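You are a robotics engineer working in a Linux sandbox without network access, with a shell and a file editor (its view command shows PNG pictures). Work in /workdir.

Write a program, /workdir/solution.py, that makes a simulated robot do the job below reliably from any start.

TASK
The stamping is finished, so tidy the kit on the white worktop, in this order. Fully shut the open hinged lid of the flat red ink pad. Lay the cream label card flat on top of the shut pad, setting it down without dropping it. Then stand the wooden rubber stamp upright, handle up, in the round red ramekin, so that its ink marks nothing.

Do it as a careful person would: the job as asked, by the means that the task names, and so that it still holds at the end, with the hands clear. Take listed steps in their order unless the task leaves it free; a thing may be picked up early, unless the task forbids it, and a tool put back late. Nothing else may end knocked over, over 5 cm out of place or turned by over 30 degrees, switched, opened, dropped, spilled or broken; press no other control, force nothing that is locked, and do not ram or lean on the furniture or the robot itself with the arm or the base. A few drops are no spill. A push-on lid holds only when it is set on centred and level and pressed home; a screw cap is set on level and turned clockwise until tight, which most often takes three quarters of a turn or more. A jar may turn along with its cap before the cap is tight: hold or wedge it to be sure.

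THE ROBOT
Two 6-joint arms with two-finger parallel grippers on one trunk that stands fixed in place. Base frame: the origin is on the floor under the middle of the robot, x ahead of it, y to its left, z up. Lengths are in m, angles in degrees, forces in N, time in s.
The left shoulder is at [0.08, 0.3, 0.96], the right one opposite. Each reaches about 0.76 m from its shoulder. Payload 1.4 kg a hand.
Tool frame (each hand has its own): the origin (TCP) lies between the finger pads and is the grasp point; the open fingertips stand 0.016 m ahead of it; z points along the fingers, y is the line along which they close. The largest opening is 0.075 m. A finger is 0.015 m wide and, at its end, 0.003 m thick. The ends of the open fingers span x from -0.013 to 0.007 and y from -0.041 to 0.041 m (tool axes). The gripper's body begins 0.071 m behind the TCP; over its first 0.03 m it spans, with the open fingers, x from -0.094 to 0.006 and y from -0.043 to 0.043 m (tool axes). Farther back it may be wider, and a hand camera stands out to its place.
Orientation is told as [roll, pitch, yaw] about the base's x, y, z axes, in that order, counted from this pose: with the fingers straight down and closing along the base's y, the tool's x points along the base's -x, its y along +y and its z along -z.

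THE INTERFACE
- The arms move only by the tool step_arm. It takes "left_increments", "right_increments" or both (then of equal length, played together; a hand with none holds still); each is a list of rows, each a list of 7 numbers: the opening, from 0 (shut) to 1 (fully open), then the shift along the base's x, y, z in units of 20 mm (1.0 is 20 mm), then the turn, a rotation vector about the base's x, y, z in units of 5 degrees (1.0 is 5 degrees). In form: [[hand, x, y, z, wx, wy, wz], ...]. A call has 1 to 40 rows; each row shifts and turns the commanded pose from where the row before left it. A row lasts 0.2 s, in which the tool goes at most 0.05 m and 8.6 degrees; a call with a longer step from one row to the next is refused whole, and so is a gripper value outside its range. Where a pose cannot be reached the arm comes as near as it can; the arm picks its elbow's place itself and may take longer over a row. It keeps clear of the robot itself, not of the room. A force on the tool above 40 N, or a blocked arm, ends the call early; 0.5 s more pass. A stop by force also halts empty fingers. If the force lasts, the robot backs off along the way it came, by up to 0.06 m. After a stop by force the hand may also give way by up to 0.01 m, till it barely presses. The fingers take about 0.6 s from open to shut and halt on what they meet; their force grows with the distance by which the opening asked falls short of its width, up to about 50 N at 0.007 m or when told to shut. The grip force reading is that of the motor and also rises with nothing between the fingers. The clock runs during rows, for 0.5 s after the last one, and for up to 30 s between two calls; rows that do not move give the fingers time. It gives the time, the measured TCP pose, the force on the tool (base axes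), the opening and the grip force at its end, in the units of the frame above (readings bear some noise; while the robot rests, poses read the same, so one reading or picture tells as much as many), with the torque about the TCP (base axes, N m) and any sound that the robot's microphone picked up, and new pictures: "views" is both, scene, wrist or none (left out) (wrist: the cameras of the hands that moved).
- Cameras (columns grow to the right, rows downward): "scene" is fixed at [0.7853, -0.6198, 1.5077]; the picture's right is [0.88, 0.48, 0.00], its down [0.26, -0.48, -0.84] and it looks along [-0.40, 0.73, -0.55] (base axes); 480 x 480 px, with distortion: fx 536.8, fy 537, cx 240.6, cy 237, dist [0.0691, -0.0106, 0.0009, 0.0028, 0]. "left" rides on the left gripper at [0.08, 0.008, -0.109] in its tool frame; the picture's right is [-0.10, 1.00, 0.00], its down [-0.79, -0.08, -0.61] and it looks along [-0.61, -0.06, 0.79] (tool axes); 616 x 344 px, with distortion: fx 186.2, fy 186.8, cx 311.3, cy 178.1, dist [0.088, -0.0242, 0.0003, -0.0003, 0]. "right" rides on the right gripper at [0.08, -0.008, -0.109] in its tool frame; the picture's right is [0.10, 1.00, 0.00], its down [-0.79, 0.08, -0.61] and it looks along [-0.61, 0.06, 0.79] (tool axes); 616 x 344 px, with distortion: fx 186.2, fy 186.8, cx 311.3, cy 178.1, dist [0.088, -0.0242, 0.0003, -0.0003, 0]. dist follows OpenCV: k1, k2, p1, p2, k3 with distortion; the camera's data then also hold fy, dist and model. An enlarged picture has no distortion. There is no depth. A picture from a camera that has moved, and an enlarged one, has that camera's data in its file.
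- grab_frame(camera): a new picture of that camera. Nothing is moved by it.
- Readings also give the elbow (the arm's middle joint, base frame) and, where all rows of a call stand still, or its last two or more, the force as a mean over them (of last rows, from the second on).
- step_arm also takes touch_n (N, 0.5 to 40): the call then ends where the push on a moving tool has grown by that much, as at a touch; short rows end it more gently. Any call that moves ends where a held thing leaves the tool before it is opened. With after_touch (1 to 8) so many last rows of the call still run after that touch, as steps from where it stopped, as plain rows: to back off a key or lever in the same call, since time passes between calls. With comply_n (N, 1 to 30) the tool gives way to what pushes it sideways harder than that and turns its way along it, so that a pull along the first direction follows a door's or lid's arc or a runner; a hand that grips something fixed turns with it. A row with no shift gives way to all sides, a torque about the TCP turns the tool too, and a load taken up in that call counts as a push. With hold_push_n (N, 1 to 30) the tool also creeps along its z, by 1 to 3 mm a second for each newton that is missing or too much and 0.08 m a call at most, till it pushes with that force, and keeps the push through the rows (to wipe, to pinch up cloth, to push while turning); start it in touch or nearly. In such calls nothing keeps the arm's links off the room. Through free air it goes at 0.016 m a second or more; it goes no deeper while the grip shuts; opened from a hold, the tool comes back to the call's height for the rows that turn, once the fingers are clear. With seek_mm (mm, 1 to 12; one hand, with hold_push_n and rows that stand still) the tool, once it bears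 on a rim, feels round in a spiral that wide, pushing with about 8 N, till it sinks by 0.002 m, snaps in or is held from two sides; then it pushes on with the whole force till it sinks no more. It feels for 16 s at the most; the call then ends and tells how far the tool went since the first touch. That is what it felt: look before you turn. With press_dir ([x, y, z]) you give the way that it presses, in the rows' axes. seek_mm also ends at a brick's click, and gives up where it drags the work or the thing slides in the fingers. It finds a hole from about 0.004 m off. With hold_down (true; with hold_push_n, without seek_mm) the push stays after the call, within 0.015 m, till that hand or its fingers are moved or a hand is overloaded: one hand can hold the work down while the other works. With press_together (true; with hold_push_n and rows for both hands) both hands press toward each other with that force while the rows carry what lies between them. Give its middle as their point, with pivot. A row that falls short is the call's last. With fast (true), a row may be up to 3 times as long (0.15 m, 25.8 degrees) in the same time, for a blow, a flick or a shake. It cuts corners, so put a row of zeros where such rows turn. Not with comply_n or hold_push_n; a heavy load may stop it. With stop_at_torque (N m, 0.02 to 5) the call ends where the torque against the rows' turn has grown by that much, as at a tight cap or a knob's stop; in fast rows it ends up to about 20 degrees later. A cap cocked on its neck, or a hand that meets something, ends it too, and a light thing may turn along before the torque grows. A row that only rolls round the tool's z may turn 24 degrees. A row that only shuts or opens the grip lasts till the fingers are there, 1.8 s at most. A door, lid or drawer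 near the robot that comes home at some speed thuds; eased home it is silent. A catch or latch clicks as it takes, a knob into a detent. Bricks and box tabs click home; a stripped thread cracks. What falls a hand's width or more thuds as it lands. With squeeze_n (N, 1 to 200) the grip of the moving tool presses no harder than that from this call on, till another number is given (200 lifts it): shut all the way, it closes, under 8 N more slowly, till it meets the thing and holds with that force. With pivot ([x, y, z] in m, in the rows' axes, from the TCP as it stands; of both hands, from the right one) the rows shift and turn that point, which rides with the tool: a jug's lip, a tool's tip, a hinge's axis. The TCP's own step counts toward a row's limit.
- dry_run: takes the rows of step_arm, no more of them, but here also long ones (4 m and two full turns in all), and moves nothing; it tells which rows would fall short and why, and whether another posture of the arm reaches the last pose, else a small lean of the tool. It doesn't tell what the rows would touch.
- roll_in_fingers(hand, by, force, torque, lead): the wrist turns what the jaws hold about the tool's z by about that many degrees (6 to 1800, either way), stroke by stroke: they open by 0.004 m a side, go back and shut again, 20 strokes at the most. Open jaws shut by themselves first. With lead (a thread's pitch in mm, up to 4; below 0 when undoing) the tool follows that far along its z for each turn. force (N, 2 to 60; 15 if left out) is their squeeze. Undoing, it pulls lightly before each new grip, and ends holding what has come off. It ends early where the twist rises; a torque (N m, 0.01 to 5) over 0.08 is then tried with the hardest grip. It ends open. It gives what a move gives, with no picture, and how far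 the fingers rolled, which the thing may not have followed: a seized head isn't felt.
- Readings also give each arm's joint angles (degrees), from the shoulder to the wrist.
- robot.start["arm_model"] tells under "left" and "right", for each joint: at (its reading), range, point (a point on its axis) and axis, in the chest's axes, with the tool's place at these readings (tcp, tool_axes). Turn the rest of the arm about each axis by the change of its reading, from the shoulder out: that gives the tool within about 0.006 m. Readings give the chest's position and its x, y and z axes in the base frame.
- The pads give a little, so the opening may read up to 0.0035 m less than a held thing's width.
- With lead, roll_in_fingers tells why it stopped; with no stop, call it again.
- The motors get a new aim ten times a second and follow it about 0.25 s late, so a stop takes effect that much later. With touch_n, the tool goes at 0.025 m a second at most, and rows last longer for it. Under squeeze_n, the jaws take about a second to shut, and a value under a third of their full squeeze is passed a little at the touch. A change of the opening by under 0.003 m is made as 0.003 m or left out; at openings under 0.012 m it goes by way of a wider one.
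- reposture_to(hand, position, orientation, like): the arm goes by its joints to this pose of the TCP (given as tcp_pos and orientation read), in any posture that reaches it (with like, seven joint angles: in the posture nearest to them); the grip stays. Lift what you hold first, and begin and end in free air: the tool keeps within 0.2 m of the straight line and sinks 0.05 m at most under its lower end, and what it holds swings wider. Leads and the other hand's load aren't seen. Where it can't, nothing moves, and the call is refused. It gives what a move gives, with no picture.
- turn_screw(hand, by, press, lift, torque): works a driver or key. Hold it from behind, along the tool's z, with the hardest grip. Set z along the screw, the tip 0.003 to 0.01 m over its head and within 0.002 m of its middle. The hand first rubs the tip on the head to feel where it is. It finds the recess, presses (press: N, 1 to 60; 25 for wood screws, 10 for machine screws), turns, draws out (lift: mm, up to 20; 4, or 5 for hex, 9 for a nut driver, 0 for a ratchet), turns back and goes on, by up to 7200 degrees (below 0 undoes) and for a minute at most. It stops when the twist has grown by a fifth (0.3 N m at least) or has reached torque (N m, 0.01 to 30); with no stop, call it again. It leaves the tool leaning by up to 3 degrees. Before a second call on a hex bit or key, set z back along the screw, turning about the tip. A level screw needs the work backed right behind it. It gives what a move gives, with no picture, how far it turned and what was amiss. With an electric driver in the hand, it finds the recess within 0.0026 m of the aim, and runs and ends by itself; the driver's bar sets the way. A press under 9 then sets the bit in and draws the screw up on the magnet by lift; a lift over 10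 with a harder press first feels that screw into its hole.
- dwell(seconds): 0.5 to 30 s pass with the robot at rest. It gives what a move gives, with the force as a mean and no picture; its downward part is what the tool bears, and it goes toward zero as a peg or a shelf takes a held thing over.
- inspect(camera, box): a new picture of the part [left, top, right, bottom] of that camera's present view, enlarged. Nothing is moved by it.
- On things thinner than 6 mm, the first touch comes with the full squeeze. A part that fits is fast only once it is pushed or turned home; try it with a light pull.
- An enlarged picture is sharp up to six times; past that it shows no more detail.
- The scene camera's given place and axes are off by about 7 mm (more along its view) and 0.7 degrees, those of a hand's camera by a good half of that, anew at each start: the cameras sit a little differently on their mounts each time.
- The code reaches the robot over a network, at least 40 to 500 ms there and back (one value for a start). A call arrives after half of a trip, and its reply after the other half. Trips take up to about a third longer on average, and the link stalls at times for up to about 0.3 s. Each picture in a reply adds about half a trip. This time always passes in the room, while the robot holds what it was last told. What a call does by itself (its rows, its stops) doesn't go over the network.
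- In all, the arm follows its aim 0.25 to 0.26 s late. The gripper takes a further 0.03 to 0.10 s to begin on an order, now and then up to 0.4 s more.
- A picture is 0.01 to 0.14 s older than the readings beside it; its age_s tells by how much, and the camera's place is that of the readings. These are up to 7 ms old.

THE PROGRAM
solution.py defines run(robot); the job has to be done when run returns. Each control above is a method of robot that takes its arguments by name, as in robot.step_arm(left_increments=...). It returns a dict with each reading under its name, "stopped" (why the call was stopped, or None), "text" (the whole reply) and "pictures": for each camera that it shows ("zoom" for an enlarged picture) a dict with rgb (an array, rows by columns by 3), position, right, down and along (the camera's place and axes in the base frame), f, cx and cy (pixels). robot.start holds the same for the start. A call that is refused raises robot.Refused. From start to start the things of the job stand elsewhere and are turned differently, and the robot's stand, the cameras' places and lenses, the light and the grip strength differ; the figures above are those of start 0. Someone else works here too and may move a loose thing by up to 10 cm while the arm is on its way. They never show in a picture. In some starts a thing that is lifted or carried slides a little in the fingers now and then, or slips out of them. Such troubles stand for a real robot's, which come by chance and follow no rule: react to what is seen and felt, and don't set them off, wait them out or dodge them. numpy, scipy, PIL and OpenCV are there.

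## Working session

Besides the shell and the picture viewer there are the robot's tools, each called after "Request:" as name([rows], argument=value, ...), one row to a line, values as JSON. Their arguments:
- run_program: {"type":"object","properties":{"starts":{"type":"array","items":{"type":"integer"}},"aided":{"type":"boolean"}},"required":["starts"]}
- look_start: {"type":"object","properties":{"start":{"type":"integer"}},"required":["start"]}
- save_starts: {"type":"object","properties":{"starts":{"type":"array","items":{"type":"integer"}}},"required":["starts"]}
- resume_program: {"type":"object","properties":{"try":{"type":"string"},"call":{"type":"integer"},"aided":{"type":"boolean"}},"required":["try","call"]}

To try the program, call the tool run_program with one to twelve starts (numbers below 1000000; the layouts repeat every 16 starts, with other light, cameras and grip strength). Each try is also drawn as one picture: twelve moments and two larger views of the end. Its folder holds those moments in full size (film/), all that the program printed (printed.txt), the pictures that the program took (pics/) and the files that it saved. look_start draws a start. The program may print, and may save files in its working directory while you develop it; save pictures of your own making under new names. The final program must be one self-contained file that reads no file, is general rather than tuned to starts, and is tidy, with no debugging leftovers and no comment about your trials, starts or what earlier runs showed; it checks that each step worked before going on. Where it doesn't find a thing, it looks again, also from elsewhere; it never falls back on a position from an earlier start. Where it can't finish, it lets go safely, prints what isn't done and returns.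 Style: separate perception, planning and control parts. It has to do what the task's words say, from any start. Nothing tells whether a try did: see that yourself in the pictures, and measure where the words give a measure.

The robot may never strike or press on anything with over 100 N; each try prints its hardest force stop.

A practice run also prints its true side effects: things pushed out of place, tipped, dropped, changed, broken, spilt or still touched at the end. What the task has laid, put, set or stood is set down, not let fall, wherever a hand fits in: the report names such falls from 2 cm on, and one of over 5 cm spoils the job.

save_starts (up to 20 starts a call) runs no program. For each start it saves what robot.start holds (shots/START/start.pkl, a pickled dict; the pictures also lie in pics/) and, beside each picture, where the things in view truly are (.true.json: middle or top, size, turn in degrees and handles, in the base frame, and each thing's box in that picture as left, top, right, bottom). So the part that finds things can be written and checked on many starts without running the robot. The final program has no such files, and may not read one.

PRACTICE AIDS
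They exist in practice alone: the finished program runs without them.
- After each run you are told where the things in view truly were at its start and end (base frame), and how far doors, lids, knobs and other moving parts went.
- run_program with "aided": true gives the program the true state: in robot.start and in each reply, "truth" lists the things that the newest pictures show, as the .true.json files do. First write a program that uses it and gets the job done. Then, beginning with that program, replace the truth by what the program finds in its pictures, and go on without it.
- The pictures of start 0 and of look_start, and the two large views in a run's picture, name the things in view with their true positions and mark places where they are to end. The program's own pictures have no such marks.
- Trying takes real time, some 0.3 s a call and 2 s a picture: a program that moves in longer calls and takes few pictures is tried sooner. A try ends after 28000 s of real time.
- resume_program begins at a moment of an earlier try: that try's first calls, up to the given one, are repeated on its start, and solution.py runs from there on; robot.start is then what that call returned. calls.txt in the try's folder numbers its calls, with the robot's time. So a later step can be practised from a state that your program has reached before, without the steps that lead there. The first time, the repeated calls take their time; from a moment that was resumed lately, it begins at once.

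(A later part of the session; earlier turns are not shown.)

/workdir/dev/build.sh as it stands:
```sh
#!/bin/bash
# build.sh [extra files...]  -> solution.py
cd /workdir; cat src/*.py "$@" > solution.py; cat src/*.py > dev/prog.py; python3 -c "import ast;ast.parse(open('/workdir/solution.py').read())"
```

Request:
run_program(starts=[300,301,302,303,304,305,306,307,308,309,310,311])

```text
start 300: the program ran to its end; ended at 202 s after 144 calls; force stops 0; side effects: none; picture: runs/032_start300/film.png
truly, at the start (base frame, m): ink pad lid middle [0.616, -0.081, 0.955], turned to 92.2 degrees (shut 0.0, open 180.0); label card middle [0.451, -0.013, 0.911], turned 110.0 degrees; ink pad middle [0.602, -0.041, 0.917], turned -160.0 degrees; rubber stamp middle [0.47, 0.35, 0.949], turned -9.0 degrees; ramekin middle [0.63, 0.209, 0.933], turned -162.0 degrees; dish cloth middle [0.536, -0.281, 0.911], its own corners [[0.381, -0.122, 0.911], [0.378, -0.425, 0.911], [0.682, -0.433, 0.911], [0.684, -0.131, 0.911]], 100% lying open; sponge middle [0.54, -0.495, 0.926]; top drawer middle [0.624, 0.017, 0.786], slid to 0.0 (shut 0.0, open 0.475)
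truly, at the end (base frame, m): ink pad lid middle [0.605, -0.047, 0.925], turned to 0.0 degrees (shut 0.0, open 180.0); label card middle [0.612, -0.063, 0.928], turned 174.0 degrees; ink pad middle [0.605, -0.047, 0.917], turned -160.0 degrees; rubber stamp middle [0.633, 0.208, 0.957], turned -25.0 degrees; ramekin middle [0.63, 0.209, 0.933], turned -162.0 degrees; dish cloth middle [0.536, -0.281, 0.911], its own corners [[0.381, -0.122, 0.911], [0.378, -0.425, 0.911], [0.682, -0.433, 0.911], [0.684, -0.131, 0.911]], 100% lying open
truly, parts that move: ink pad lid turns from 0 (shut) to 180 (open) degrees: 92.2 at the start, -0 to 92.2 on the way, 0 at the end; top drawer slides from 0 (shut) to 475 (open) mm: 0 at the start, 0 to 0 on the way, 0 at the end; kettle switch turns from 0 (shut) to 14 (open) degrees: 0 at the start, 0 to 0 on the way, 0 at the end; kettle lid turns from 0 (shut) to 82 (open) degrees: -0 at the start, -0 to -0 on the way, -0 at the end; second drawer slides from 0 (shut) to 475 (open) mm: 0 at the start, 0 to 0 on the way, 0 at the end
Done: the pad is shut, the card lies on it and the stamp stands in the ramekin.

start 301: the program ran to its end; ended at 229 s after 142 calls; force stops 0; side effects: none; picture: runs/032_start301/film.png
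truly, at the start (base frame, m): ink pad lid middle [0.425, 0.248, 0.955], turned to 92.2 degrees (shut 0.0, open 180.0); label card middle [0.525, 0.096, 0.911], turned 122.0 degrees; ink pad middle [0.422, 0.205, 0.917], turned -4.0 degrees; rubber stamp middle [0.445, 0.391, 0.949], turned 54.0 degrees; ramekin middle [0.57, 0.323, 0.933], turned -109.0 degrees; sponge middle [0.49, -0.445, 0.926]; dish cloth middle [0.486, -0.231, 0.911], its own corners [[0.331, -0.072, 0.911], [0.328, -0.375, 0.911], [0.632, -0.383, 0.911], [0.634, -0.081, 0.911]], 100% lying open; kraft soap box middle [0.71, 0.33, 0.926], turned -90.0 degrees; top drawer middle [0.574, 0.067, 0.786], slid to 0.0 (shut 0.0, open 0.475); kraft soap box middle [0.71, 0.18, 0.926], turned -90.0 degrees
truly, at the end (base frame, m): ink pad lid middle [0.424, 0.212, 0.925], turned to 0.0 degrees (shut 0.0, open 180.0); label card middle [0.426, 0.228, 0.928], turned 165.0 degrees; ink pad middle [0.424, 0.212, 0.917], turned -4.0 degrees; rubber stamp middle [0.572, 0.322, 0.957], turned 45.0 degrees; ramekin middle [0.57, 0.323, 0.933], turned -109.0 degrees; dish cloth middle [0.486, -0.231, 0.911], its own corners [[0.331, -0.072, 0.911], [0.328, -0.375, 0.911], [0.632, -0.383, 0.911], [0.634, -0.081, 0.911]], 100% lying open
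truly, parts that move: ink pad lid turns from 0 (shut) to 180 (open) degrees: 92.2 at the start, -0 to 92.2 on the way, 0 at the end; top drawer slides from 0 (shut) to 475 (open) mm: 0 at the start, 0 to 0 on the way, 0 at the end; kettle switch turns from 0 (shut) to 14 (open) degrees: 0 at the start, 0 to 0 on the way, 0 at the end; second drawer slides from 0 (shut) to 475 (open) mm: 0 at the start, 0 to 0 on the way, 0 at the end
Done: the pad is shut, the card lies on it and the stamp stands in the ramekin.

start 302: the program ran to its end; ended at 203 s after 146 calls; force stops 0; side effects: none; picture: runs/032_start302/film.png
truly, at the start (base frame, m): ink pad lid middle [0.608, 0.028, 0.955], turned to 92.2 degrees (shut 0.0, open 180.0); label card middle [0.541, -0.049, 0.911], turned -142.0 degrees; ink pad middle [0.611, 0.07, 0.917], turned 176.0 degrees; rubber stamp middle [0.481, 0.311, 0.949], turned 128.0 degrees; ramekin middle [0.593, 0.222, 0.933], turned -136.0 degrees; dish cloth middle [0.536, -0.281, 0.911], its own corners [[0.381, -0.122, 0.911], [0.378, -0.425, 0.911], [0.682, -0.433, 0.911], [0.684, -0.131, 0.911]], 100% lying open; sponge middle [0.54, -0.495, 0.926]; top drawer middle [0.624, 0.017, 0.786], slid to 0.0 (shut 0.0, open 0.475)
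truly, at the end (base frame, m): ink pad lid middle [0.611, 0.064, 0.925], turned to 0.0 degrees (shut 0.0, open 180.0); label card middle [0.617, 0.046, 0.928], turned 179.0 degrees; ink pad middle [0.611, 0.063, 0.917], turned 176.0 degrees; rubber stamp middle [0.593, 0.221, 0.957], turned 119.0 degrees; ramekin middle [0.593, 0.222, 0.933], turned -136.0 degrees; dish cloth middle [0.536, -0.281, 0.911], its own corners [[0.381, -0.122, 0.911], [0.378, -0.425, 0.911], [0.682, -0.433, 0.911], [0.684, -0.131, 0.911]], 100% lying open
truly, parts that move: ink pad lid turns from 0 (shut) to 180 (open) degrees: 92.2 at the start, -0 to 92.2 on the way, 0 at the end; top drawer slides from 0 (shut) to 475 (open) mm: 0 at the start, 0 to 0 on the way, 0 at the end; kettle switch turns from 0 (shut) to 14 (open) degrees: 0 at the start, 0 to 0 on the way, 0 at the end; second drawer slides from 0 (shut) to 475 (open) mm: 0 at the start, 0 to 0 on the way, 0 at the end; kettle lid turns from 0 (shut) to 82 (open) degrees: -0 at the start, -0 to -0 on the way, -0 at the end
Done: the pad is shut, the card lies on it and the stamp stands in the ramekin.

start 303: the program ran to its end; ended at 222 s after 160 calls; force stops 0; side effects: none; picture: runs/032_start303/film.png
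truly, at the start (base frame, m): ink pad lid middle [0.539, 0.154, 0.955], turned to 92.2 degrees (shut 0.0, open 180.0); label card middle [0.461, -0.052, 0.911], turned -100.0 degrees; ink pad middle [0.573, 0.127, 0.917], turned 51.0 degrees; rubber stamp middle [0.488, 0.342, 0.949], turned -147.0 degrees; ramekin middle [0.644, 0.288, 0.933], turned -29.0 degrees; dish cloth middle [0.536, -0.281, 0.911], its own corners [[0.381, -0.122, 0.911], [0.378, -0.425, 0.911], [0.682, -0.433, 0.911], [0.684, -0.131, 0.911]], 100% lying open; sponge middle [0.54, -0.495, 0.926]; top drawer middle [0.624, 0.017, 0.786], slid to 0.0 (shut 0.0, open 0.475)
truly, at the end (base frame, m): ink pad lid middle [0.57, 0.128, 0.925], turned to -0.0 degrees (shut 0.0, open 180.0); label card middle [0.557, 0.131, 0.928], turned -123.0 degrees; ink pad middle [0.569, 0.129, 0.917], turned 51.0 degrees; rubber stamp middle [0.646, 0.287, 0.957], turned -153.0 degrees; ramekin middle [0.644, 0.288, 0.933], turned -29.0 degrees; dish cloth middle [0.536, -0.281, 0.911], its own corners [[0.381, -0.122, 0.911], [0.378, -0.425, 0.911], [0.682, -0.433, 0.911], [0.684, -0.131, 0.911]], 100% lying open
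truly, parts that move: ink pad lid turns from 0 (shut) to 180 (open) degrees: 92.2 at the start, -0 to 92.2 on the way, -0 at the end; top drawer slides from 0 (shut) to 475 (open) mm: 0 at the start, 0 to 0 on the way, 0 at the end; second drawer slides from 0 (shut) to 475 (open) mm: 0 at the start, 0 to 0 on the way, 0 at the end; kettle switch turns from 0 (shut) to 14 (open) degrees: 0 at the start, 0 to 0 on the way, 0 at the end; kettle lid turns from 0 (shut) to 82 (open) degrees: -0 at the start, -0 to -0 on the way, -0 at the end; third drawer slides from 0 (shut) to 475 (open) mm: 0 at the start, 0 to 0 on the way, 0 at the end
Done: the pad is shut, the card lies on it and the stamp stands in the ramekin.

start 304: the program ran to its end; ended at 223 s after 128 calls; force stops 0; side effects: none; picture: runs/032_start304/film.png
truly, at the start (base frame, m): ink pad lid middle [0.642, 0.049, 0.955], turned to 92.2 degrees (shut 0.0, open 180.0); label card middle [0.424, 0.064, 0.911], turned 127.0 degrees; ink pad middle [0.659, 0.089, 0.917], turned 157.0 degrees; rubber stamp middle [0.426, 0.255, 0.949], turned -152.0 degrees; ramekin middle [0.627, 0.289, 0.933], turned -110.0 degrees; sponge middle [0.54, -0.395, 0.926]; dish cloth middle [0.536, -0.181, 0.911], its own corners [[0.381, -0.022, 0.911], [0.378, -0.325, 0.911], [0.682, -0.333, 0.911], [0.684, -0.031, 0.911]], 100% lying open; top drawer middle [0.624, 0.117, 0.786], slid to 0.0 (shut 0.0, open 0.475); second drawer middle [0.624, 0.117, 0.641], slid to 0.0 (shut 0.0, open 0.475)
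truly, at the end (base frame, m): ink pad lid middle [0.658, 0.088, 0.925], turned to 0.0 degrees (shut 0.0, open 180.0); label card middle [0.665, 0.068, 0.928], turned 150.0 degrees; ink pad middle [0.658, 0.087, 0.917], turned 158.0 degrees; rubber stamp middle [0.628, 0.288, 0.957], turned -146.0 degrees; ramekin middle [0.627, 0.289, 0.933], turned -110.0 degrees; dish cloth middle [0.536, -0.181, 0.911], its own corners [[0.381, -0.022, 0.911], [0.378, -0.325, 0.911], [0.682, -0.333, 0.911], [0.684, -0.031, 0.911]], 100% lying open; sponge middle [0.54, -0.395, 0.926]
truly, parts that move: ink pad lid turns from 0 (shut) to 180 (open) degrees: 92.2 at the start, -0 to 92.2 on the way, 0 at the end; top drawer slides from 0 (shut) to 475 (open) mm: 0 at the start, 0 to 0 on the way, 0 at the end; second drawer slides from 0 (shut) to 475 (open) mm: 0 at the start, 0 to 0 on the way, 0 at the end; kettle switch turns from 0 (shut) to 14 (open) degrees: 0 at the start, 0 to 0 on the way, 0 at the end; kettle lid turns from 0 (shut) to 82 (open) degrees: -0 at the start, -0 to -0 on the way, -0 at the end
Done: the pad is shut, the card lies on it and the stamp stands in the ramekin.

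start 305: the program ran to its end; ended at 189 s after 135 calls; force stops 0; side effects: none; picture: runs/032_start305/film.png
truly, at the start (base frame, m): ink pad lid middle [0.558, 0.06, 0.955], turned to 92.2 degrees (shut 0.0, open 180.0); label card middle [0.497, 0.108, 0.911], turned -42.0 degrees; ink pad middle [0.601, 0.06, 0.917], turned 90.0 degrees; rubber stamp middle [0.615, 0.262, 0.949], turned -77.0 degrees; ramekin middle [0.512, 0.344, 0.933], turned -7.0 degrees; dish cloth middle [0.536, -0.231, 0.911], its own corners [[0.381, -0.072, 0.911], [0.378, -0.375, 0.911], [0.682, -0.383, 0.911], [0.684, -0.081, 0.911]], 100% lying open; sponge middle [0.54, -0.445, 0.926]; top drawer middle [0.624, 0.067, 0.786], slid to 0.0 (shut 0.0, open 0.475)
truly, at the end (base frame, m): ink pad lid middle [0.602, 0.06, 0.925], turned to 0.0 degrees (shut 0.0, open 180.0); label card middle [0.595, 0.066, 0.928], turned -92.0 degrees; ink pad middle [0.601, 0.06, 0.917], turned 90.0 degrees; rubber stamp middle [0.513, 0.343, 0.957], turned -67.0 degrees; ramekin middle [0.512, 0.344, 0.933], turned -7.0 degrees; dish cloth middle [0.536, -0.231, 0.911], its own corners [[0.381, -0.072, 0.911], [0.378, -0.375, 0.911], [0.682, -0.383, 0.911], [0.684, -0.081, 0.911]], 100% lying open; sponge middle [0.54, -0.445, 0.926]
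truly, parts that move: ink pad lid turns from 0 (shut) to 180 (open) degrees: 92.2 at the start, -0 to 92.2 on the way, 0 at the end; top drawer slides from 0 (shut) to 475 (open) mm: 0 at the start, 0 to 0 on the way, 0 at the end; kettle switch turns from 0 (shut) to 14 (open) degrees: 0 at the start, 0 to 0 on the way, 0 at the end; second drawer slides from 0 (shut) to 475 (open) mm: 0 at the start, 0 to 0 on the way, 0 at the end
Done: the pad is shut, the card lies on it and the stamp stands in the ramekin.

start 306: the program ran to its end; ended at 236 s after 162 calls; force stops 0; side effects: none; picture: runs/032_start306/film.png
truly, at the start (base frame, m): ink pad lid middle [0.378, 0.134, 0.955], turned to 92.2 degrees (shut 0.0, open 180.0); label card middle [0.457, 0.034, 0.911], turned 84.0 degrees; ink pad middle [0.418, 0.147, 0.917], turned 108.0 degrees; rubber stamp middle [0.444, 0.368, 0.949], turned -107.0 degrees; ramekin middle [0.566, 0.29, 0.933], turned -158.0 degrees; sponge middle [0.49, -0.445, 0.926]; dish cloth middle [0.486, -0.231, 0.911], its own corners [[0.331, -0.072, 0.911], [0.328, -0.375, 0.911], [0.632, -0.383, 0.911], [0.634, -0.081, 0.911]], 100% lying open; kraft soap box middle [0.71, 0.33, 0.926], turned -90.0 degrees; top drawer middle [0.574, 0.067, 0.786], slid to 0.0 (shut 0.0, open 0.475); kraft soap box middle [0.71, 0.18, 0.926], turned -90.0 degrees
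truly, at the end (base frame, m): ink pad lid middle [0.446, 0.132, 0.925], turned to -0.0 degrees (shut 0.0, open 180.0); label card middle [0.438, 0.131, 0.928], turned 109.0 degrees; ink pad middle [0.445, 0.132, 0.917], turned 111.0 degrees; rubber stamp middle [0.56, 0.292, 0.957], turned -117.0 degrees; ramekin middle [0.565, 0.29, 0.933], turned -158.0 degrees; dish cloth middle [0.486, -0.231, 0.911], its own corners [[0.331, -0.072, 0.911], [0.328, -0.375, 0.911], [0.632, -0.383, 0.911], [0.634, -0.081, 0.911]], 100% lying open
truly, parts that move: ink pad lid turns from 0 (shut) to 180 (open) degrees: 92.2 at the start, 0 to 92.2 on the way, -0 at the end; top drawer slides from 0 (shut) to 475 (open) mm: 0 at the start, 0 to 0 on the way, 0 at the end; kettle switch turns from 0 (shut) to 14 (open) degrees: 0 at the start, 0 to 0 on the way, 0 at the end; second drawer slides from 0 (shut) to 475 (open) mm: 0 at the start, 0 to 0 on the way, 0 at the end
Done: the pad is shut, the card lies on it and the stamp stands in the ramekin.

start 307: the program ran to its end; ended at 248 s after 161 calls; force stops 0; side effects: none; picture: runs/032_start307/film.png
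truly, at the start (base frame, m): ink pad lid middle [0.45, 0.102, 0.955], turned to 92.2 degrees (shut 0.0, open 180.0); label card middle [0.541, -0.043, 0.911], turned 98.0 degrees; ink pad middle [0.49, 0.116, 0.917], turned 108.0 degrees; rubber stamp middle [0.47, 0.358, 0.949], turned 34.0 degrees; ramekin middle [0.621, 0.325, 0.933], turned 153.0 degrees; dish cloth middle [0.536, -0.281, 0.911], its own corners [[0.381, -0.122, 0.911], [0.378, -0.425, 0.911], [0.682, -0.433, 0.911], [0.684, -0.131, 0.911]], 100% lying open; sponge middle [0.54, -0.495, 0.926]; top drawer middle [0.624, 0.017, 0.786], slid to 0.0 (shut 0.0, open 0.475)
truly, at the end (base frame, m): ink pad lid middle [0.478, 0.112, 0.925], turned to 0.0 degrees (shut 0.0, open 180.0); label card middle [0.471, 0.108, 0.928], turned 108.0 degrees; ink pad middle [0.477, 0.112, 0.917], turned 110.0 degrees; rubber stamp middle [0.625, 0.324, 0.957], turned 28.0 degrees; ramekin middle [0.621, 0.325, 0.933], turned 153.0 degrees; dish cloth middle [0.536, -0.281, 0.911], its own corners [[0.381, -0.122, 0.911], [0.378, -0.425, 0.911], [0.682, -0.433, 0.911], [0.684, -0.131, 0.911]], 100% lying open
truly, parts that move: ink pad lid turns from 0 (shut) to 180 (open) degrees: 92.2 at the start, -0 to 92.2 on the way, 0 at the end; top drawer slides from 0 (shut) to 475 (open) mm: 0 at the start, 0 to 0 on the way, 0 at the end; second drawer slides from 0 (shut) to 475 (open) mm: 0 at the start, 0 to 0 on the way, 0 at the end; kettle switch turns from 0 (shut) to 14 (open) degrees: 0 at the start, 0 to 0 on the way, 0 at the end; kettle lid turns from 0 (shut) to 82 (open) degrees: -0 at the start, -0 to -0 on the way, -0 at the end; third drawer slides from 0 (shut) to 475 (open) mm: 0 at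 the start, 0 to 0 on the way, 0 at the end
Done: the pad is shut, the card lies on it and the stamp stands in the ramekin.

start 308: the program ran to its end; ended at 247 s after 151 calls; force stops 0; side effects: none; picture: runs/032_start308/film.png
truly, at the start (base frame, m): ink pad lid middle [0.596, 0.023, 0.955], turned to 92.2 degrees (shut 0.0, open 180.0); label card middle [0.448, -0.02, 0.911], turned -3.0 degrees; ink pad middle [0.638, 0.017, 0.917], turned 83.0 degrees; rubber stamp middle [0.499, 0.401, 0.949], turned -17.0 degrees; ramekin middle [0.603, 0.348, 0.933], turned 179.0 degrees; dish cloth middle [0.536, -0.231, 0.911], its own corners [[0.381, -0.072, 0.911], [0.378, -0.375, 0.911], [0.682, -0.383, 0.911], [0.684, -0.081, 0.911]], 100% lying open; sponge middle [0.54, -0.445, 0.926]; top drawer middle [0.624, 0.067, 0.786], slid to 0.0 (shut 0.0, open 0.475)
truly, at the end (base frame, m): ink pad lid middle [0.639, 0.018, 0.925], turned to -0.0 degrees (shut 0.0, open 180.0); label card middle [0.624, 0.021, 0.928], turned 53.0 degrees; ink pad middle [0.638, 0.018, 0.917], turned 83.0 degrees; rubber stamp middle [0.605, 0.347, 0.957], turned -24.0 degrees; ramekin middle [0.603, 0.348, 0.933], turned 179.0 degrees; dish cloth middle [0.536, -0.231, 0.911], its own corners [[0.381, -0.072, 0.911], [0.378, -0.375, 0.911], [0.682, -0.383, 0.911], [0.684, -0.081, 0.911]], 100% lying open; sponge middle [0.54, -0.445, 0.926]
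truly, parts that move: ink pad lid turns from 0 (shut) to 180 (open) degrees: 92.2 at the start, -0 to 92.2 on the way, -0 at the end; top drawer slides from 0 (shut) to 475 (open) mm: 0 at the start, 0 to 0 on the way, 0 at the end; kettle switch turns from 0 (shut) to 14 (open) degrees: 0 at the start, 0 to 0 on the way, 0 at the end; second drawer slides from 0 (shut) to 475 (open) mm: 0 at the start, 0 to 0 on the way, 0 at the end; kettle lid turns from 0 (shut) to 82 (open) degrees: -0 at the start, -0 to -0 on the way, -0 at the end
Done: the pad is shut, the card lies on it and the stamp stands in the ramekin.

start 309: the program ran to its end; ended at 196 s after 134 calls; force stops 0; side effects: none; picture: runs/032_start309/film.png
truly, at the start (base frame, m): ink pad lid middle [0.552, 0.142, 0.955], turned to 92.2 degrees (shut 0.0, open 180.0); label card middle [0.553, 0.048, 0.911], turned 146.0 degrees; ink pad middle [0.526, 0.176, 0.917], turned -142.0 degrees; rubber stamp middle [0.63, 0.303, 0.949], turned 116.0 degrees; ramekin middle [0.48, 0.432, 0.933], turned -123.0 degrees; sponge middle [0.54, -0.395, 0.926]; dish cloth middle [0.536, -0.181, 0.911], its own corners [[0.381, -0.022, 0.911], [0.378, -0.325, 0.911], [0.682, -0.333, 0.911], [0.684, -0.031, 0.911]], 100% lying open; top drawer middle [0.624, 0.117, 0.786], slid to 0.0 (shut 0.0, open 0.475); second drawer middle [0.624, 0.117, 0.641], slid to 0.0 (shut 0.0, open 0.475)
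truly, at the end (base frame, m): ink pad lid middle [0.526, 0.176, 0.925], turned to -0.0 degrees (shut 0.0, open 180.0); label card middle [0.531, 0.174, 0.928], turned -139.0 degrees; ink pad middle [0.526, 0.176, 0.917], turned -143.0 degrees; rubber stamp middle [0.482, 0.433, 0.957], turned 134.0 degrees; ramekin middle [0.48, 0.432, 0.933], turned -123.0 degrees; dish cloth middle [0.536, -0.181, 0.911], its own corners [[0.381, -0.022, 0.911], [0.378, -0.325, 0.911], [0.682, -0.333, 0.911], [0.684, -0.031, 0.911]], 100% lying open; sponge middle [0.54, -0.395, 0.926]
truly, parts that move: ink pad lid turns from 0 (shut) to 180 (open) degrees: 92.2 at the start, -0 to 92.2 on the way, -0 at the end; top drawer slides from 0 (shut) to 475 (open) mm: 0 at the start, 0 to 0 on the way, 0 at the end; second drawer slides from 0 (shut) to 475 (open) mm: 0 at the start, 0 to 0 on the way, 0 at the end; kettle switch turns from 0 (shut) to 14 (open) degrees: 0 at the start, 0 to 0 on the way, 0 at the end
Done: the pad is shut, the card lies on it and the stamp stands in the ramekin.

start 310: the program ran to its end; ended at 300 s after 177 calls; force stops 0; side effects: none; picture: runs/032_start310/film.png
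truly, at the start (base frame, m): ink pad lid middle [0.653, 0.092, 0.955], turned to 92.2 degrees (shut 0.0, open 180.0); label card middle [0.544, -0.044, 0.911], turned 97.0 degrees; ink pad middle [0.613, 0.106, 0.917], turned -109.0 degrees; rubber stamp middle [0.495, 0.283, 0.949], turned -109.0 degrees; ramekin middle [0.632, 0.28, 0.933], turned -79.0 degrees; dish cloth middle [0.536, -0.281, 0.911], its own corners [[0.381, -0.122, 0.911], [0.378, -0.425, 0.911], [0.682, -0.433, 0.911], [0.684, -0.131, 0.911]], 100% lying open; sponge middle [0.54, -0.495, 0.926]; top drawer middle [0.624, 0.017, 0.786], slid to 0.0 (shut 0.0, open 0.475)
truly, at the end (base frame, m): ink pad lid middle [0.628, 0.102, 0.925], turned to 0.0 degrees (shut 0.0, open 180.0); label card middle [0.648, 0.093, 0.929], turned 71.0 degrees; ink pad middle [0.629, 0.101, 0.917], turned -109.0 degrees; rubber stamp middle [0.633, 0.283, 0.957], turned -107.0 degrees; ramekin middle [0.632, 0.28, 0.933], turned -79.0 degrees; dish cloth middle [0.536, -0.281, 0.911], its own corners [[0.381, -0.122, 0.911], [0.378, -0.425, 0.911], [0.682, -0.433, 0.911], [0.684, -0.131, 0.911]], 100% lying open
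truly, parts that move: ink pad lid turns from 0 (shut) to 180 (open) degrees: 92.2 at the start, -0 to 92.2 on the way, 0 at the end; top drawer slides from 0 (shut) to 475 (open) mm: 0 at the start, 0 to 0 on the way, 0 at the end; kettle switch turns from 0 (shut) to 14 (open) degrees: 0 at the start, 0 to 0 on the way, 0 at the end; second drawer slides from 0 (shut) to 475 (open) mm: 0 at the start, 0 to 0 on the way, 0 at the end; kettle lid turns from 0 (shut) to 82 (open) degrees: -0 at the start, -0 to -0 on the way, -0 at the end; third drawer slides from 0 (shut) to 475 (open) mm: 0 at the start, 0 to 0 on the way, 0 at the end
Done: the pad is shut, the card lies on it and the stamp stands in the ramekin.

start 311: the program ran to its end; ended at 201 s after 123 calls; force stops 0; side effects: none; picture: runs/032_start311/film.png
truly, at the start (base frame, m): ink pad lid middle [0.587, 0.028, 0.955], turned to 92.2 degrees (shut 0.0, open 180.0); label card middle [0.43, 0.076, 0.911], turned -2.0 degrees; ink pad middle [0.544, 0.027, 0.917], turned -88.0 degrees; rubber stamp middle [0.476, 0.328, 0.949], turned 157.0 degrees; ramekin middle [0.614, 0.323, 0.933], turned 31.0 degrees; dish cloth middle [0.536, -0.231, 0.911], its own corners [[0.381, -0.072, 0.911], [0.378, -0.375, 0.911], [0.682, -0.383, 0.911], [0.684, -0.081, 0.911]], 100% lying open; sponge middle [0.54, -0.445, 0.926]; top drawer middle [0.624, 0.067, 0.786], slid to 0.0 (shut 0.0, open 0.475)
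truly, at the end (base frame, m): ink pad lid middle [0.547, 0.029, 0.925], turned to 0.0 degrees (shut 0.0, open 180.0); label card middle [0.564, 0.024, 0.928], turned -79.0 degrees; ink pad middle [0.548, 0.029, 0.917], turned -89.0 degrees; rubber stamp middle [0.615, 0.323, 0.957], turned 156.0 degrees; ramekin middle [0.614, 0.323, 0.933], turned 31.0 degrees; dish cloth middle [0.536, -0.231, 0.911], its own corners [[0.381, -0.072, 0.911], [0.378, -0.375, 0.911], [0.682, -0.383, 0.911], [0.684, -0.081, 0.911]], 100% lying open; sponge middle [0.54, -0.445, 0.926]
truly, parts that move: ink pad lid turns from 0 (shut) to 180 (open) degrees: 92.2 at the start, -0 to 92.2 on the way, 0 at the end; top drawer slides from 0 (shut) to 475 (open) mm: 0 at the start, 0 to 0 on the way, 0 at the end; kettle switch turns from 0 (shut) to 14 (open) degrees: 0 at the start, 0 to 0 on the way, 0 at the end; second drawer slides from 0 (shut) to 475 (open) mm: 0 at the start, 0 to 0 on the way, 0 at the end
Done: the pad is shut, the card lies on it and the stamp stands in the ramekin.
```

```bash
cd /workdir
cmp solution.py <(cat src/*.py) && echo "solution = src"; cmp solution.py runs/032_start300/solution.py && echo "same as tested"; ls runs | tail -3; ls runs/032_start310 runs/032_start310/film; ls runs/032_start310/pics | tail -8; cat runs/032_*/printed.txt | sort | uniq -c
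```

```text
solution = src
same as tested
x014_start107
x018_start204
x019_start214
runs/032_start310:
calls.txt
film
film.png
pics
printed.txt
solution.py

runs/032_start310/film:
00_0s.png
01_19s.png
02_41s.png
03_64s.png
04_82s.png
05_98s.png
06_123s.png
07_148s.png
08_177s.png
09_214s.png
10_252s.png
11_300s.png
203_scene.json
203_scene.png
204_zoom.json
204_zoom.png
205_zoom.json
205_zoom.png
206_zoom.json
206_zoom.png
     12 Done: the pad is shut, the card lies on it and the stamp stands in the ramekin.
```

View /workdir/runs/032_start310/film.png

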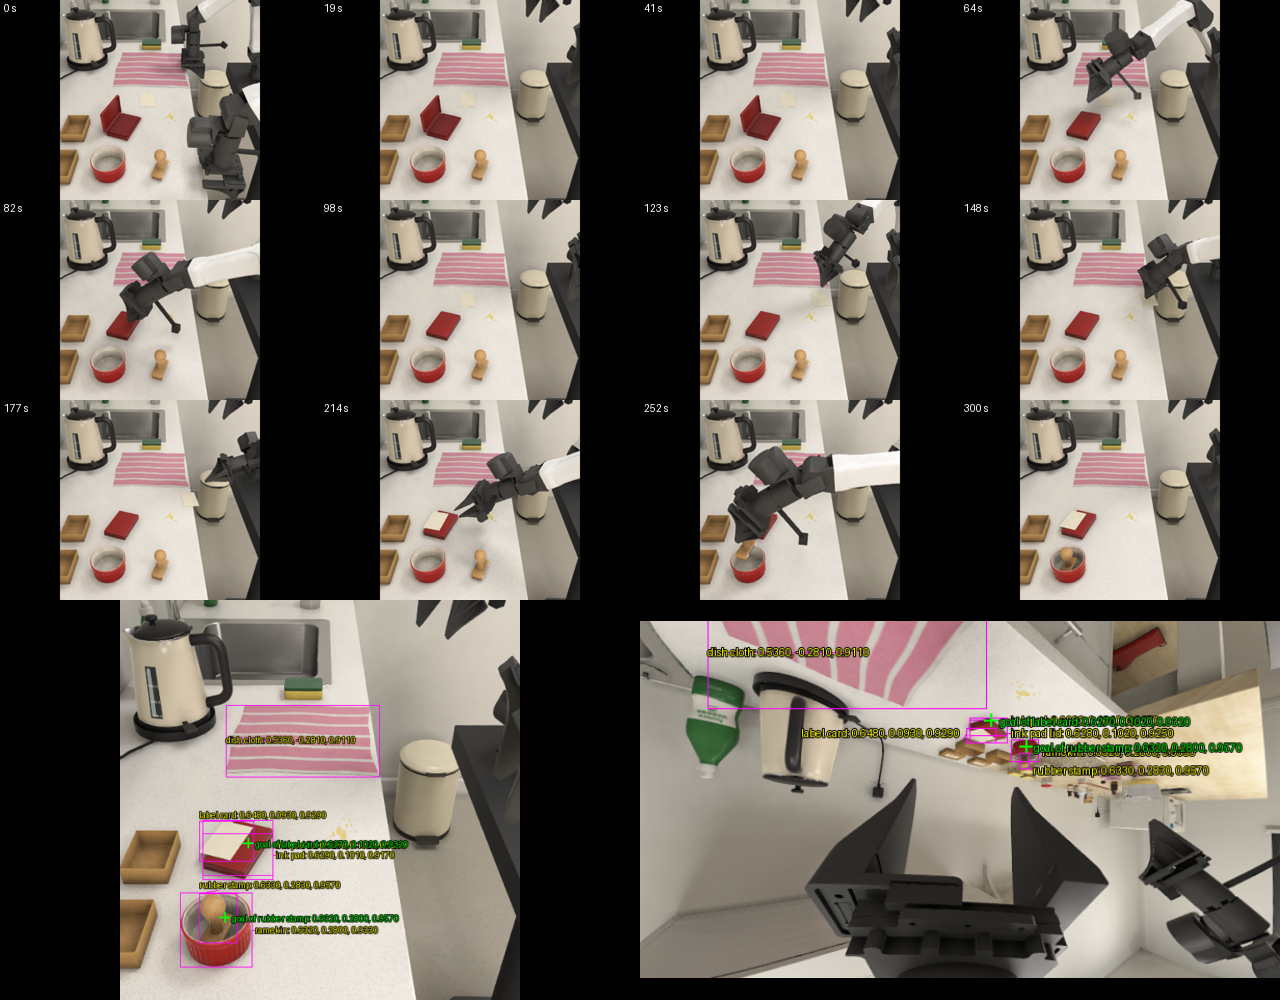

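Request:
run_program(starts=[312,313,314,315])

```text
start 312: the program ran to its end; ended at 186 s after 140 calls; force stops 0; side effects: none; picture: runs/033_start312/film.png
truly, at the start (base frame, m): ink pad lid middle [0.602, 0.378, 0.955], turned to 92.2 degrees (shut 0.0, open 180.0); label card middle [0.461, 0.109, 0.911], turned 106.0 degrees; ink pad middle [0.592, 0.337, 0.917], turned -13.0 degrees; rubber stamp middle [0.368, 0.494, 0.949], turned 121.0 degrees; ramekin middle [0.479, 0.487, 0.933], turned 173.0 degrees; sponge middle [0.49, -0.345, 0.926]; top drawer middle [0.574, 0.167, 0.786], slid to 0.0 (shut 0.0, open 0.475); kraft soap box middle [0.71, 0.28, 0.926], turned -90.0 degrees; dish cloth middle [0.486, -0.131, 0.911], its own corners [[0.331, 0.028, 0.911], [0.328, -0.275, 0.911], [0.632, -0.283, 0.911], [0.634, 0.019, 0.911]], 100% lying open; kraft soap box middle [0.71, 0.43, 0.926], turned -90.0 degrees
truly, at the end (base frame, m): ink pad lid middle [0.59, 0.337, 0.925], turned to 0.0 degrees (shut 0.0, open 180.0); label card middle [0.59, 0.346, 0.928], turned 161.0 degrees; ink pad middle [0.59, 0.337, 0.917], turned -13.0 degrees; rubber stamp middle [0.481, 0.488, 0.957], turned 112.0 degrees; ramekin middle [0.479, 0.487, 0.933], turned 173.0 degrees; dish cloth middle [0.486, -0.131, 0.911], its own corners [[0.331, 0.028, 0.911], [0.328, -0.275, 0.911], [0.632, -0.283, 0.911], [0.634, 0.019, 0.911]], 100% lying open; sponge middle [0.49, -0.345, 0.926]
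truly, parts that move: ink pad lid turns from 0 (shut) to 180 (open) degrees: 92.2 at the start, -0 to 92.2 on the way, 0 at the end; top drawer slides from 0 (shut) to 475 (open) mm: 0 at the start, 0 to 0 on the way, 0 at the end; kettle switch turns from 0 (shut) to 14 (open) degrees: 0 at the start, 0 to 0 on the way, 0 at the end; second drawer slides from 0 (shut) to 475 (open) mm: 0 at the start, 0 to 0 on the way, 0 at the end
Done: the pad is shut, the card lies on it and the stamp stands in the ramekin.

start 313: the program ran to its end; ended at 288 s after 209 calls; force stops 0; side effects: none; picture: runs/033_start313/film.png
truly, at the start (base frame, m): ink pad lid middle [0.521, 0.083, 0.955], turned to 92.2 degrees (shut 0.0, open 180.0); label card middle [0.538, -0.025, 0.911], turned 38.0 degrees; ink pad middle [0.526, 0.125, 0.917], turned 174.0 degrees; rubber stamp middle [0.414, 0.187, 0.949], turned 179.0 degrees; ramekin middle [0.467, 0.304, 0.933], turned -135.0 degrees; dish cloth middle [0.536, -0.281, 0.911], its own corners [[0.381, -0.122, 0.911], [0.378, -0.425, 0.911], [0.682, -0.433, 0.911], [0.684, -0.131, 0.911]], 100% lying open; sponge middle [0.54, -0.495, 0.926]; top drawer middle [0.624, 0.017, 0.786], slid to 0.0 (shut 0.0, open 0.475)
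truly, at the end (base frame, m): ink pad lid middle [0.568, 0.129, 0.925], turned to -0.0 degrees (shut 0.0, open 180.0); label card middle [0.574, 0.109, 0.928], turned 5.0 degrees; ink pad middle [0.568, 0.129, 0.917], turned 160.0 degrees; rubber stamp middle [0.471, 0.304, 0.957], turned -163.0 degrees; ramekin middle [0.467, 0.304, 0.933], turned -135.0 degrees; dish cloth middle [0.536, -0.281, 0.911], its own corners [[0.381, -0.122, 0.911], [0.378, -0.425, 0.911], [0.682, -0.433, 0.911], [0.684, -0.131, 0.911]], 100% lying open
truly, parts that move: ink pad lid turns from 0 (shut) to 180 (open) degrees: 92.2 at the start, -0 to 92.2 on the way, -0 at the end; top drawer slides from 0 (shut) to 475 (open) mm: 0 at the start, 0 to 0 on the way, 0 at the end; kettle switch turns from 0 (shut) to 14 (open) degrees: 0 at the start, 0 to 0 on the way, 0 at the end; second drawer slides from 0 (shut) to 475 (open) mm: 0 at the start, 0 to 0 on the way, 0 at the end; kettle lid turns from 0 (shut) to 82 (open) degrees: -0 at the start, -0 to -0 on the way, -0 at the end; third drawer slides from 0 (shut) to 475 (open) mm: 0 at the start, 0 to 0 on the way, 0 at the end
Not done: push the pad back to its place (it stays off).
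Done: the pad is shut, the card lies on it and the stamp stands in the ramekin.

start 314: the program ran to its end; ended at 247 s after 134 calls; force stops 0; side effects: none; picture: runs/033_start314/film.png
truly, at the start (base frame, m): ink pad lid middle [0.615, 0.185, 0.955], turned to 92.2 degrees (shut 0.0, open 180.0); label card middle [0.437, 0.064, 0.911], turned -145.0 degrees; ink pad middle [0.609, 0.143, 0.917], turned -8.0 degrees; rubber stamp middle [0.423, 0.186, 0.949], turned 69.0 degrees; ramekin middle [0.474, 0.387, 0.933], turned 100.0 degrees; dish cloth middle [0.536, -0.231, 0.911], its own corners [[0.381, -0.072, 0.911], [0.378, -0.375, 0.911], [0.682, -0.383, 0.911], [0.684, -0.081, 0.911]], 100% lying open; sponge middle [0.54, -0.445, 0.926]; top drawer middle [0.624, 0.067, 0.786], slid to 0.0 (shut 0.0, open 0.475)
truly, at the end (base frame, m): ink pad lid middle [0.61, 0.151, 0.925], turned to 0.0 degrees (shut 0.0, open 180.0); label card middle [0.614, 0.168, 0.928], turned 177.0 degrees; ink pad middle [0.61, 0.151, 0.917], turned -8.0 degrees; rubber stamp middle [0.475, 0.387, 0.957], turned 99.0 degrees; ramekin middle [0.474, 0.387, 0.933], turned 100.0 degrees; dish cloth middle [0.536, -0.231, 0.911], its own corners [[0.381, -0.072, 0.911], [0.378, -0.375, 0.911], [0.682, -0.383, 0.911], [0.684, -0.081, 0.911]], 100% lying open
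truly, parts that move: ink pad lid turns from 0 (shut) to 180 (open) degrees: 92.2 at the start, -0 to 92.2 on the way, 0 at the end; top drawer slides from 0 (shut) to 475 (open) mm: 0 at the start, 0 to 0 on the way, 0 at the end; second drawer slides from 0 (shut) to 475 (open) mm: 0 at the start, 0 to 0 on the way, 0 at the end; kettle switch turns from 0 (shut) to 14 (open) degrees: 0 at the start, 0 to 0 on the way, 0 at the end
Done: the pad is shut, the card lies on it and the stamp stands in the ramekin.

start 315: the program ran to its end; ended at 204 s after 141 calls; force stops 0; side effects: none; picture: runs/033_start315/film.png
truly, at the start (base frame, m): ink pad lid middle [0.467, 0.101, 0.955], turned to 92.2 degrees (shut 0.0, open 180.0); label card middle [0.551, -0.039, 0.911], turned 153.0 degrees; ink pad middle [0.426, 0.114, 0.917], turned -106.0 degrees; rubber stamp middle [0.423, 0.277, 0.949], turned 176.0 degrees; ramekin middle [0.631, 0.271, 0.933], turned -73.0 degrees; dish cloth middle [0.536, -0.281, 0.911], its own corners [[0.381, -0.122, 0.911], [0.378, -0.425, 0.911], [0.682, -0.433, 0.911], [0.684, -0.131, 0.911]], 100% lying open; sponge middle [0.54, -0.495, 0.926]; top drawer middle [0.624, 0.017, 0.786], slid to 0.0 (shut 0.0, open 0.475)
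truly, at the end (base frame, m): ink pad lid middle [0.429, 0.112, 0.925], turned to 0.0 degrees (shut 0.0, open 180.0); label card middle [0.444, 0.108, 0.928], turned -120.0 degrees; ink pad middle [0.43, 0.112, 0.917], turned -107.0 degrees; rubber stamp middle [0.63, 0.271, 0.957], turned 177.0 degrees; ramekin middle [0.631, 0.271, 0.933], turned -73.0 degrees; dish cloth middle [0.536, -0.281, 0.911], its own corners [[0.381, -0.122, 0.911], [0.378, -0.425, 0.911], [0.682, -0.433, 0.911], [0.684, -0.131, 0.911]], 100% lying open
truly, parts that move: ink pad lid turns from 0 (shut) to 180 (open) degrees: 92.2 at the start, -0 to 92.2 on the way, 0 at the end; top drawer slides from 0 (shut) to 475 (open) mm: 0 at the start, 0 to 0 on the way, 0 at the end; second drawer slides from 0 (shut) to 475 (open) mm: 0 at the start, 0 to 0 on the way, 0 at the end; kettle switch turns from 0 (shut) to 14 (open) degrees: 0 at the start, 0 to 0 on the way, 0 at the end; kettle lid turns from 0 (shut) to 82 (open) degrees: -0 at the start, -0 to -0 on the way, -0 at the end; third drawer slides from 0 (shut) to 475 (open) mm: 0 at the start, 0 to 0 on the way, 0 at the end
Done: the pad is shut, the card lies on it and the stamp stands in the ramekin.
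```

View /workdir/runs/033_start313/film.png

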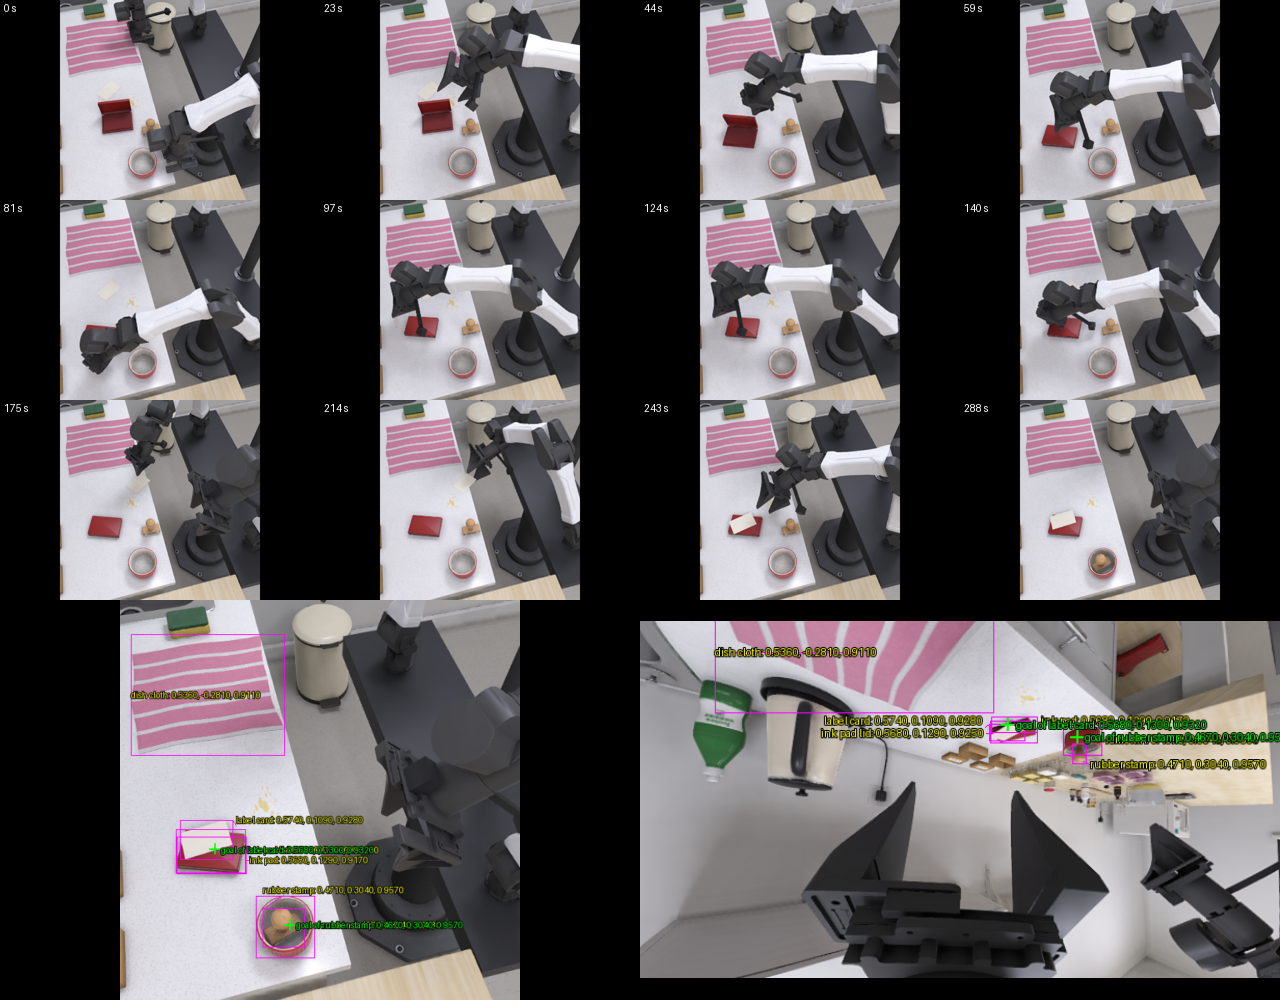

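```bash
cd /workdir
dev/build.sh dev/hook.py; ls runs/033_start313/pics | grep png | sed 's/.png//' | head -60 | tr '\n' ' '
```

```text
000_left 000_right 000_scene 004_zoom 009_zoom 010_scene 011_left 012_right 015_left 017_left 018_scene 019_zoom 023_zoom 025_zoom 027_zoom 031_zoom 032_zoom 034_zoom 036_scene 037_zoom 039_zoom 042_zoom 044_zoom 048_zoom 049_scene 050_zoom 052_zoom 054_zoom 059_zoom 060_scene 061_zoom 064_zoom 074_zoom 075_zoom 076_scene 077_zoom 080_zoom 086_zoom 087_zoom 088_zoom 089_scene 090_zoom 092_zoom 101_zoom 102_zoom 103_zoom 104_scene 105_zoom 107_zoom 118_zoom 119_zoom 121_zoom 122_scene 123_zoom 129_zoom 136_zoom 143_zoom 144_scene 145_zoom 151_zoom 
```

Request:
run_program(starts=[313], aided=true)

```text
start 313: the program ran to its end; ended at 197 s after 142 calls; force stops 0; side effects: none; picture: runs/034_start313/film.png
truly, at the start (base frame, m): ink pad lid middle [0.521, 0.083, 0.955], turned to 92.2 degrees (shut 0.0, open 180.0); label card middle [0.538, -0.025, 0.911], turned 38.0 degrees; ink pad middle [0.526, 0.125, 0.917], turned 174.0 degrees; rubber stamp middle [0.414, 0.187, 0.949], turned 179.0 degrees; ramekin middle [0.467, 0.304, 0.933], turned -135.0 degrees; dish cloth middle [0.536, -0.281, 0.911], its own corners [[0.381, -0.122, 0.911], [0.378, -0.425, 0.911], [0.682, -0.433, 0.911], [0.684, -0.131, 0.911]], 100% lying open; sponge middle [0.54, -0.495, 0.926]; top drawer middle [0.624, 0.017, 0.786], slid to 0.0 (shut 0.0, open 0.475)
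truly, at the end (base frame, m): ink pad lid middle [0.527, 0.118, 0.925], turned to -0.0 degrees (shut 0.0, open 180.0); label card middle [0.533, 0.099, 0.928], turned -3.0 degrees; ink pad middle [0.527, 0.117, 0.917], turned 174.0 degrees; rubber stamp middle [0.468, 0.303, 0.957], turned -163.0 degrees; ramekin middle [0.467, 0.304, 0.933], turned -135.0 degrees; dish cloth middle [0.536, -0.281, 0.911], its own corners [[0.381, -0.122, 0.911], [0.378, -0.425, 0.911], [0.682, -0.433, 0.911], [0.684, -0.131, 0.911]], 100% lying open
truly, parts that move: ink pad lid turns from 0 (shut) to 180 (open) degrees: 92.2 at the start, -0 to 92.2 on the way, -0 at the end; top drawer slides from 0 (shut) to 475 (open) mm: 0 at the start, 0 to 0 on the way, 0 at the end; kettle switch turns from 0 (shut) to 14 (open) degrees: 0 at the start, 0 to 0 on the way, 0 at the end; second drawer slides from 0 (shut) to 475 (open) mm: 0 at the start, 0 to 0 on the way, 0 at the end; kettle lid turns from 0 (shut) to 82 (open) degrees: -0 at the start, -0 to -0 on the way, -0 at the end; third drawer slides from 0 (shut) to 475 (open) mm: 0 at the start, 0 to 0 on the way, 0 at the end
Done: the pad is shut, the card lies on it and the stamp stands in the ramekin.
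tip15 press27 drag39 drag58 pinch73 put85 grasp97 put109 review135 calls 142 sim 197s real 411s
```

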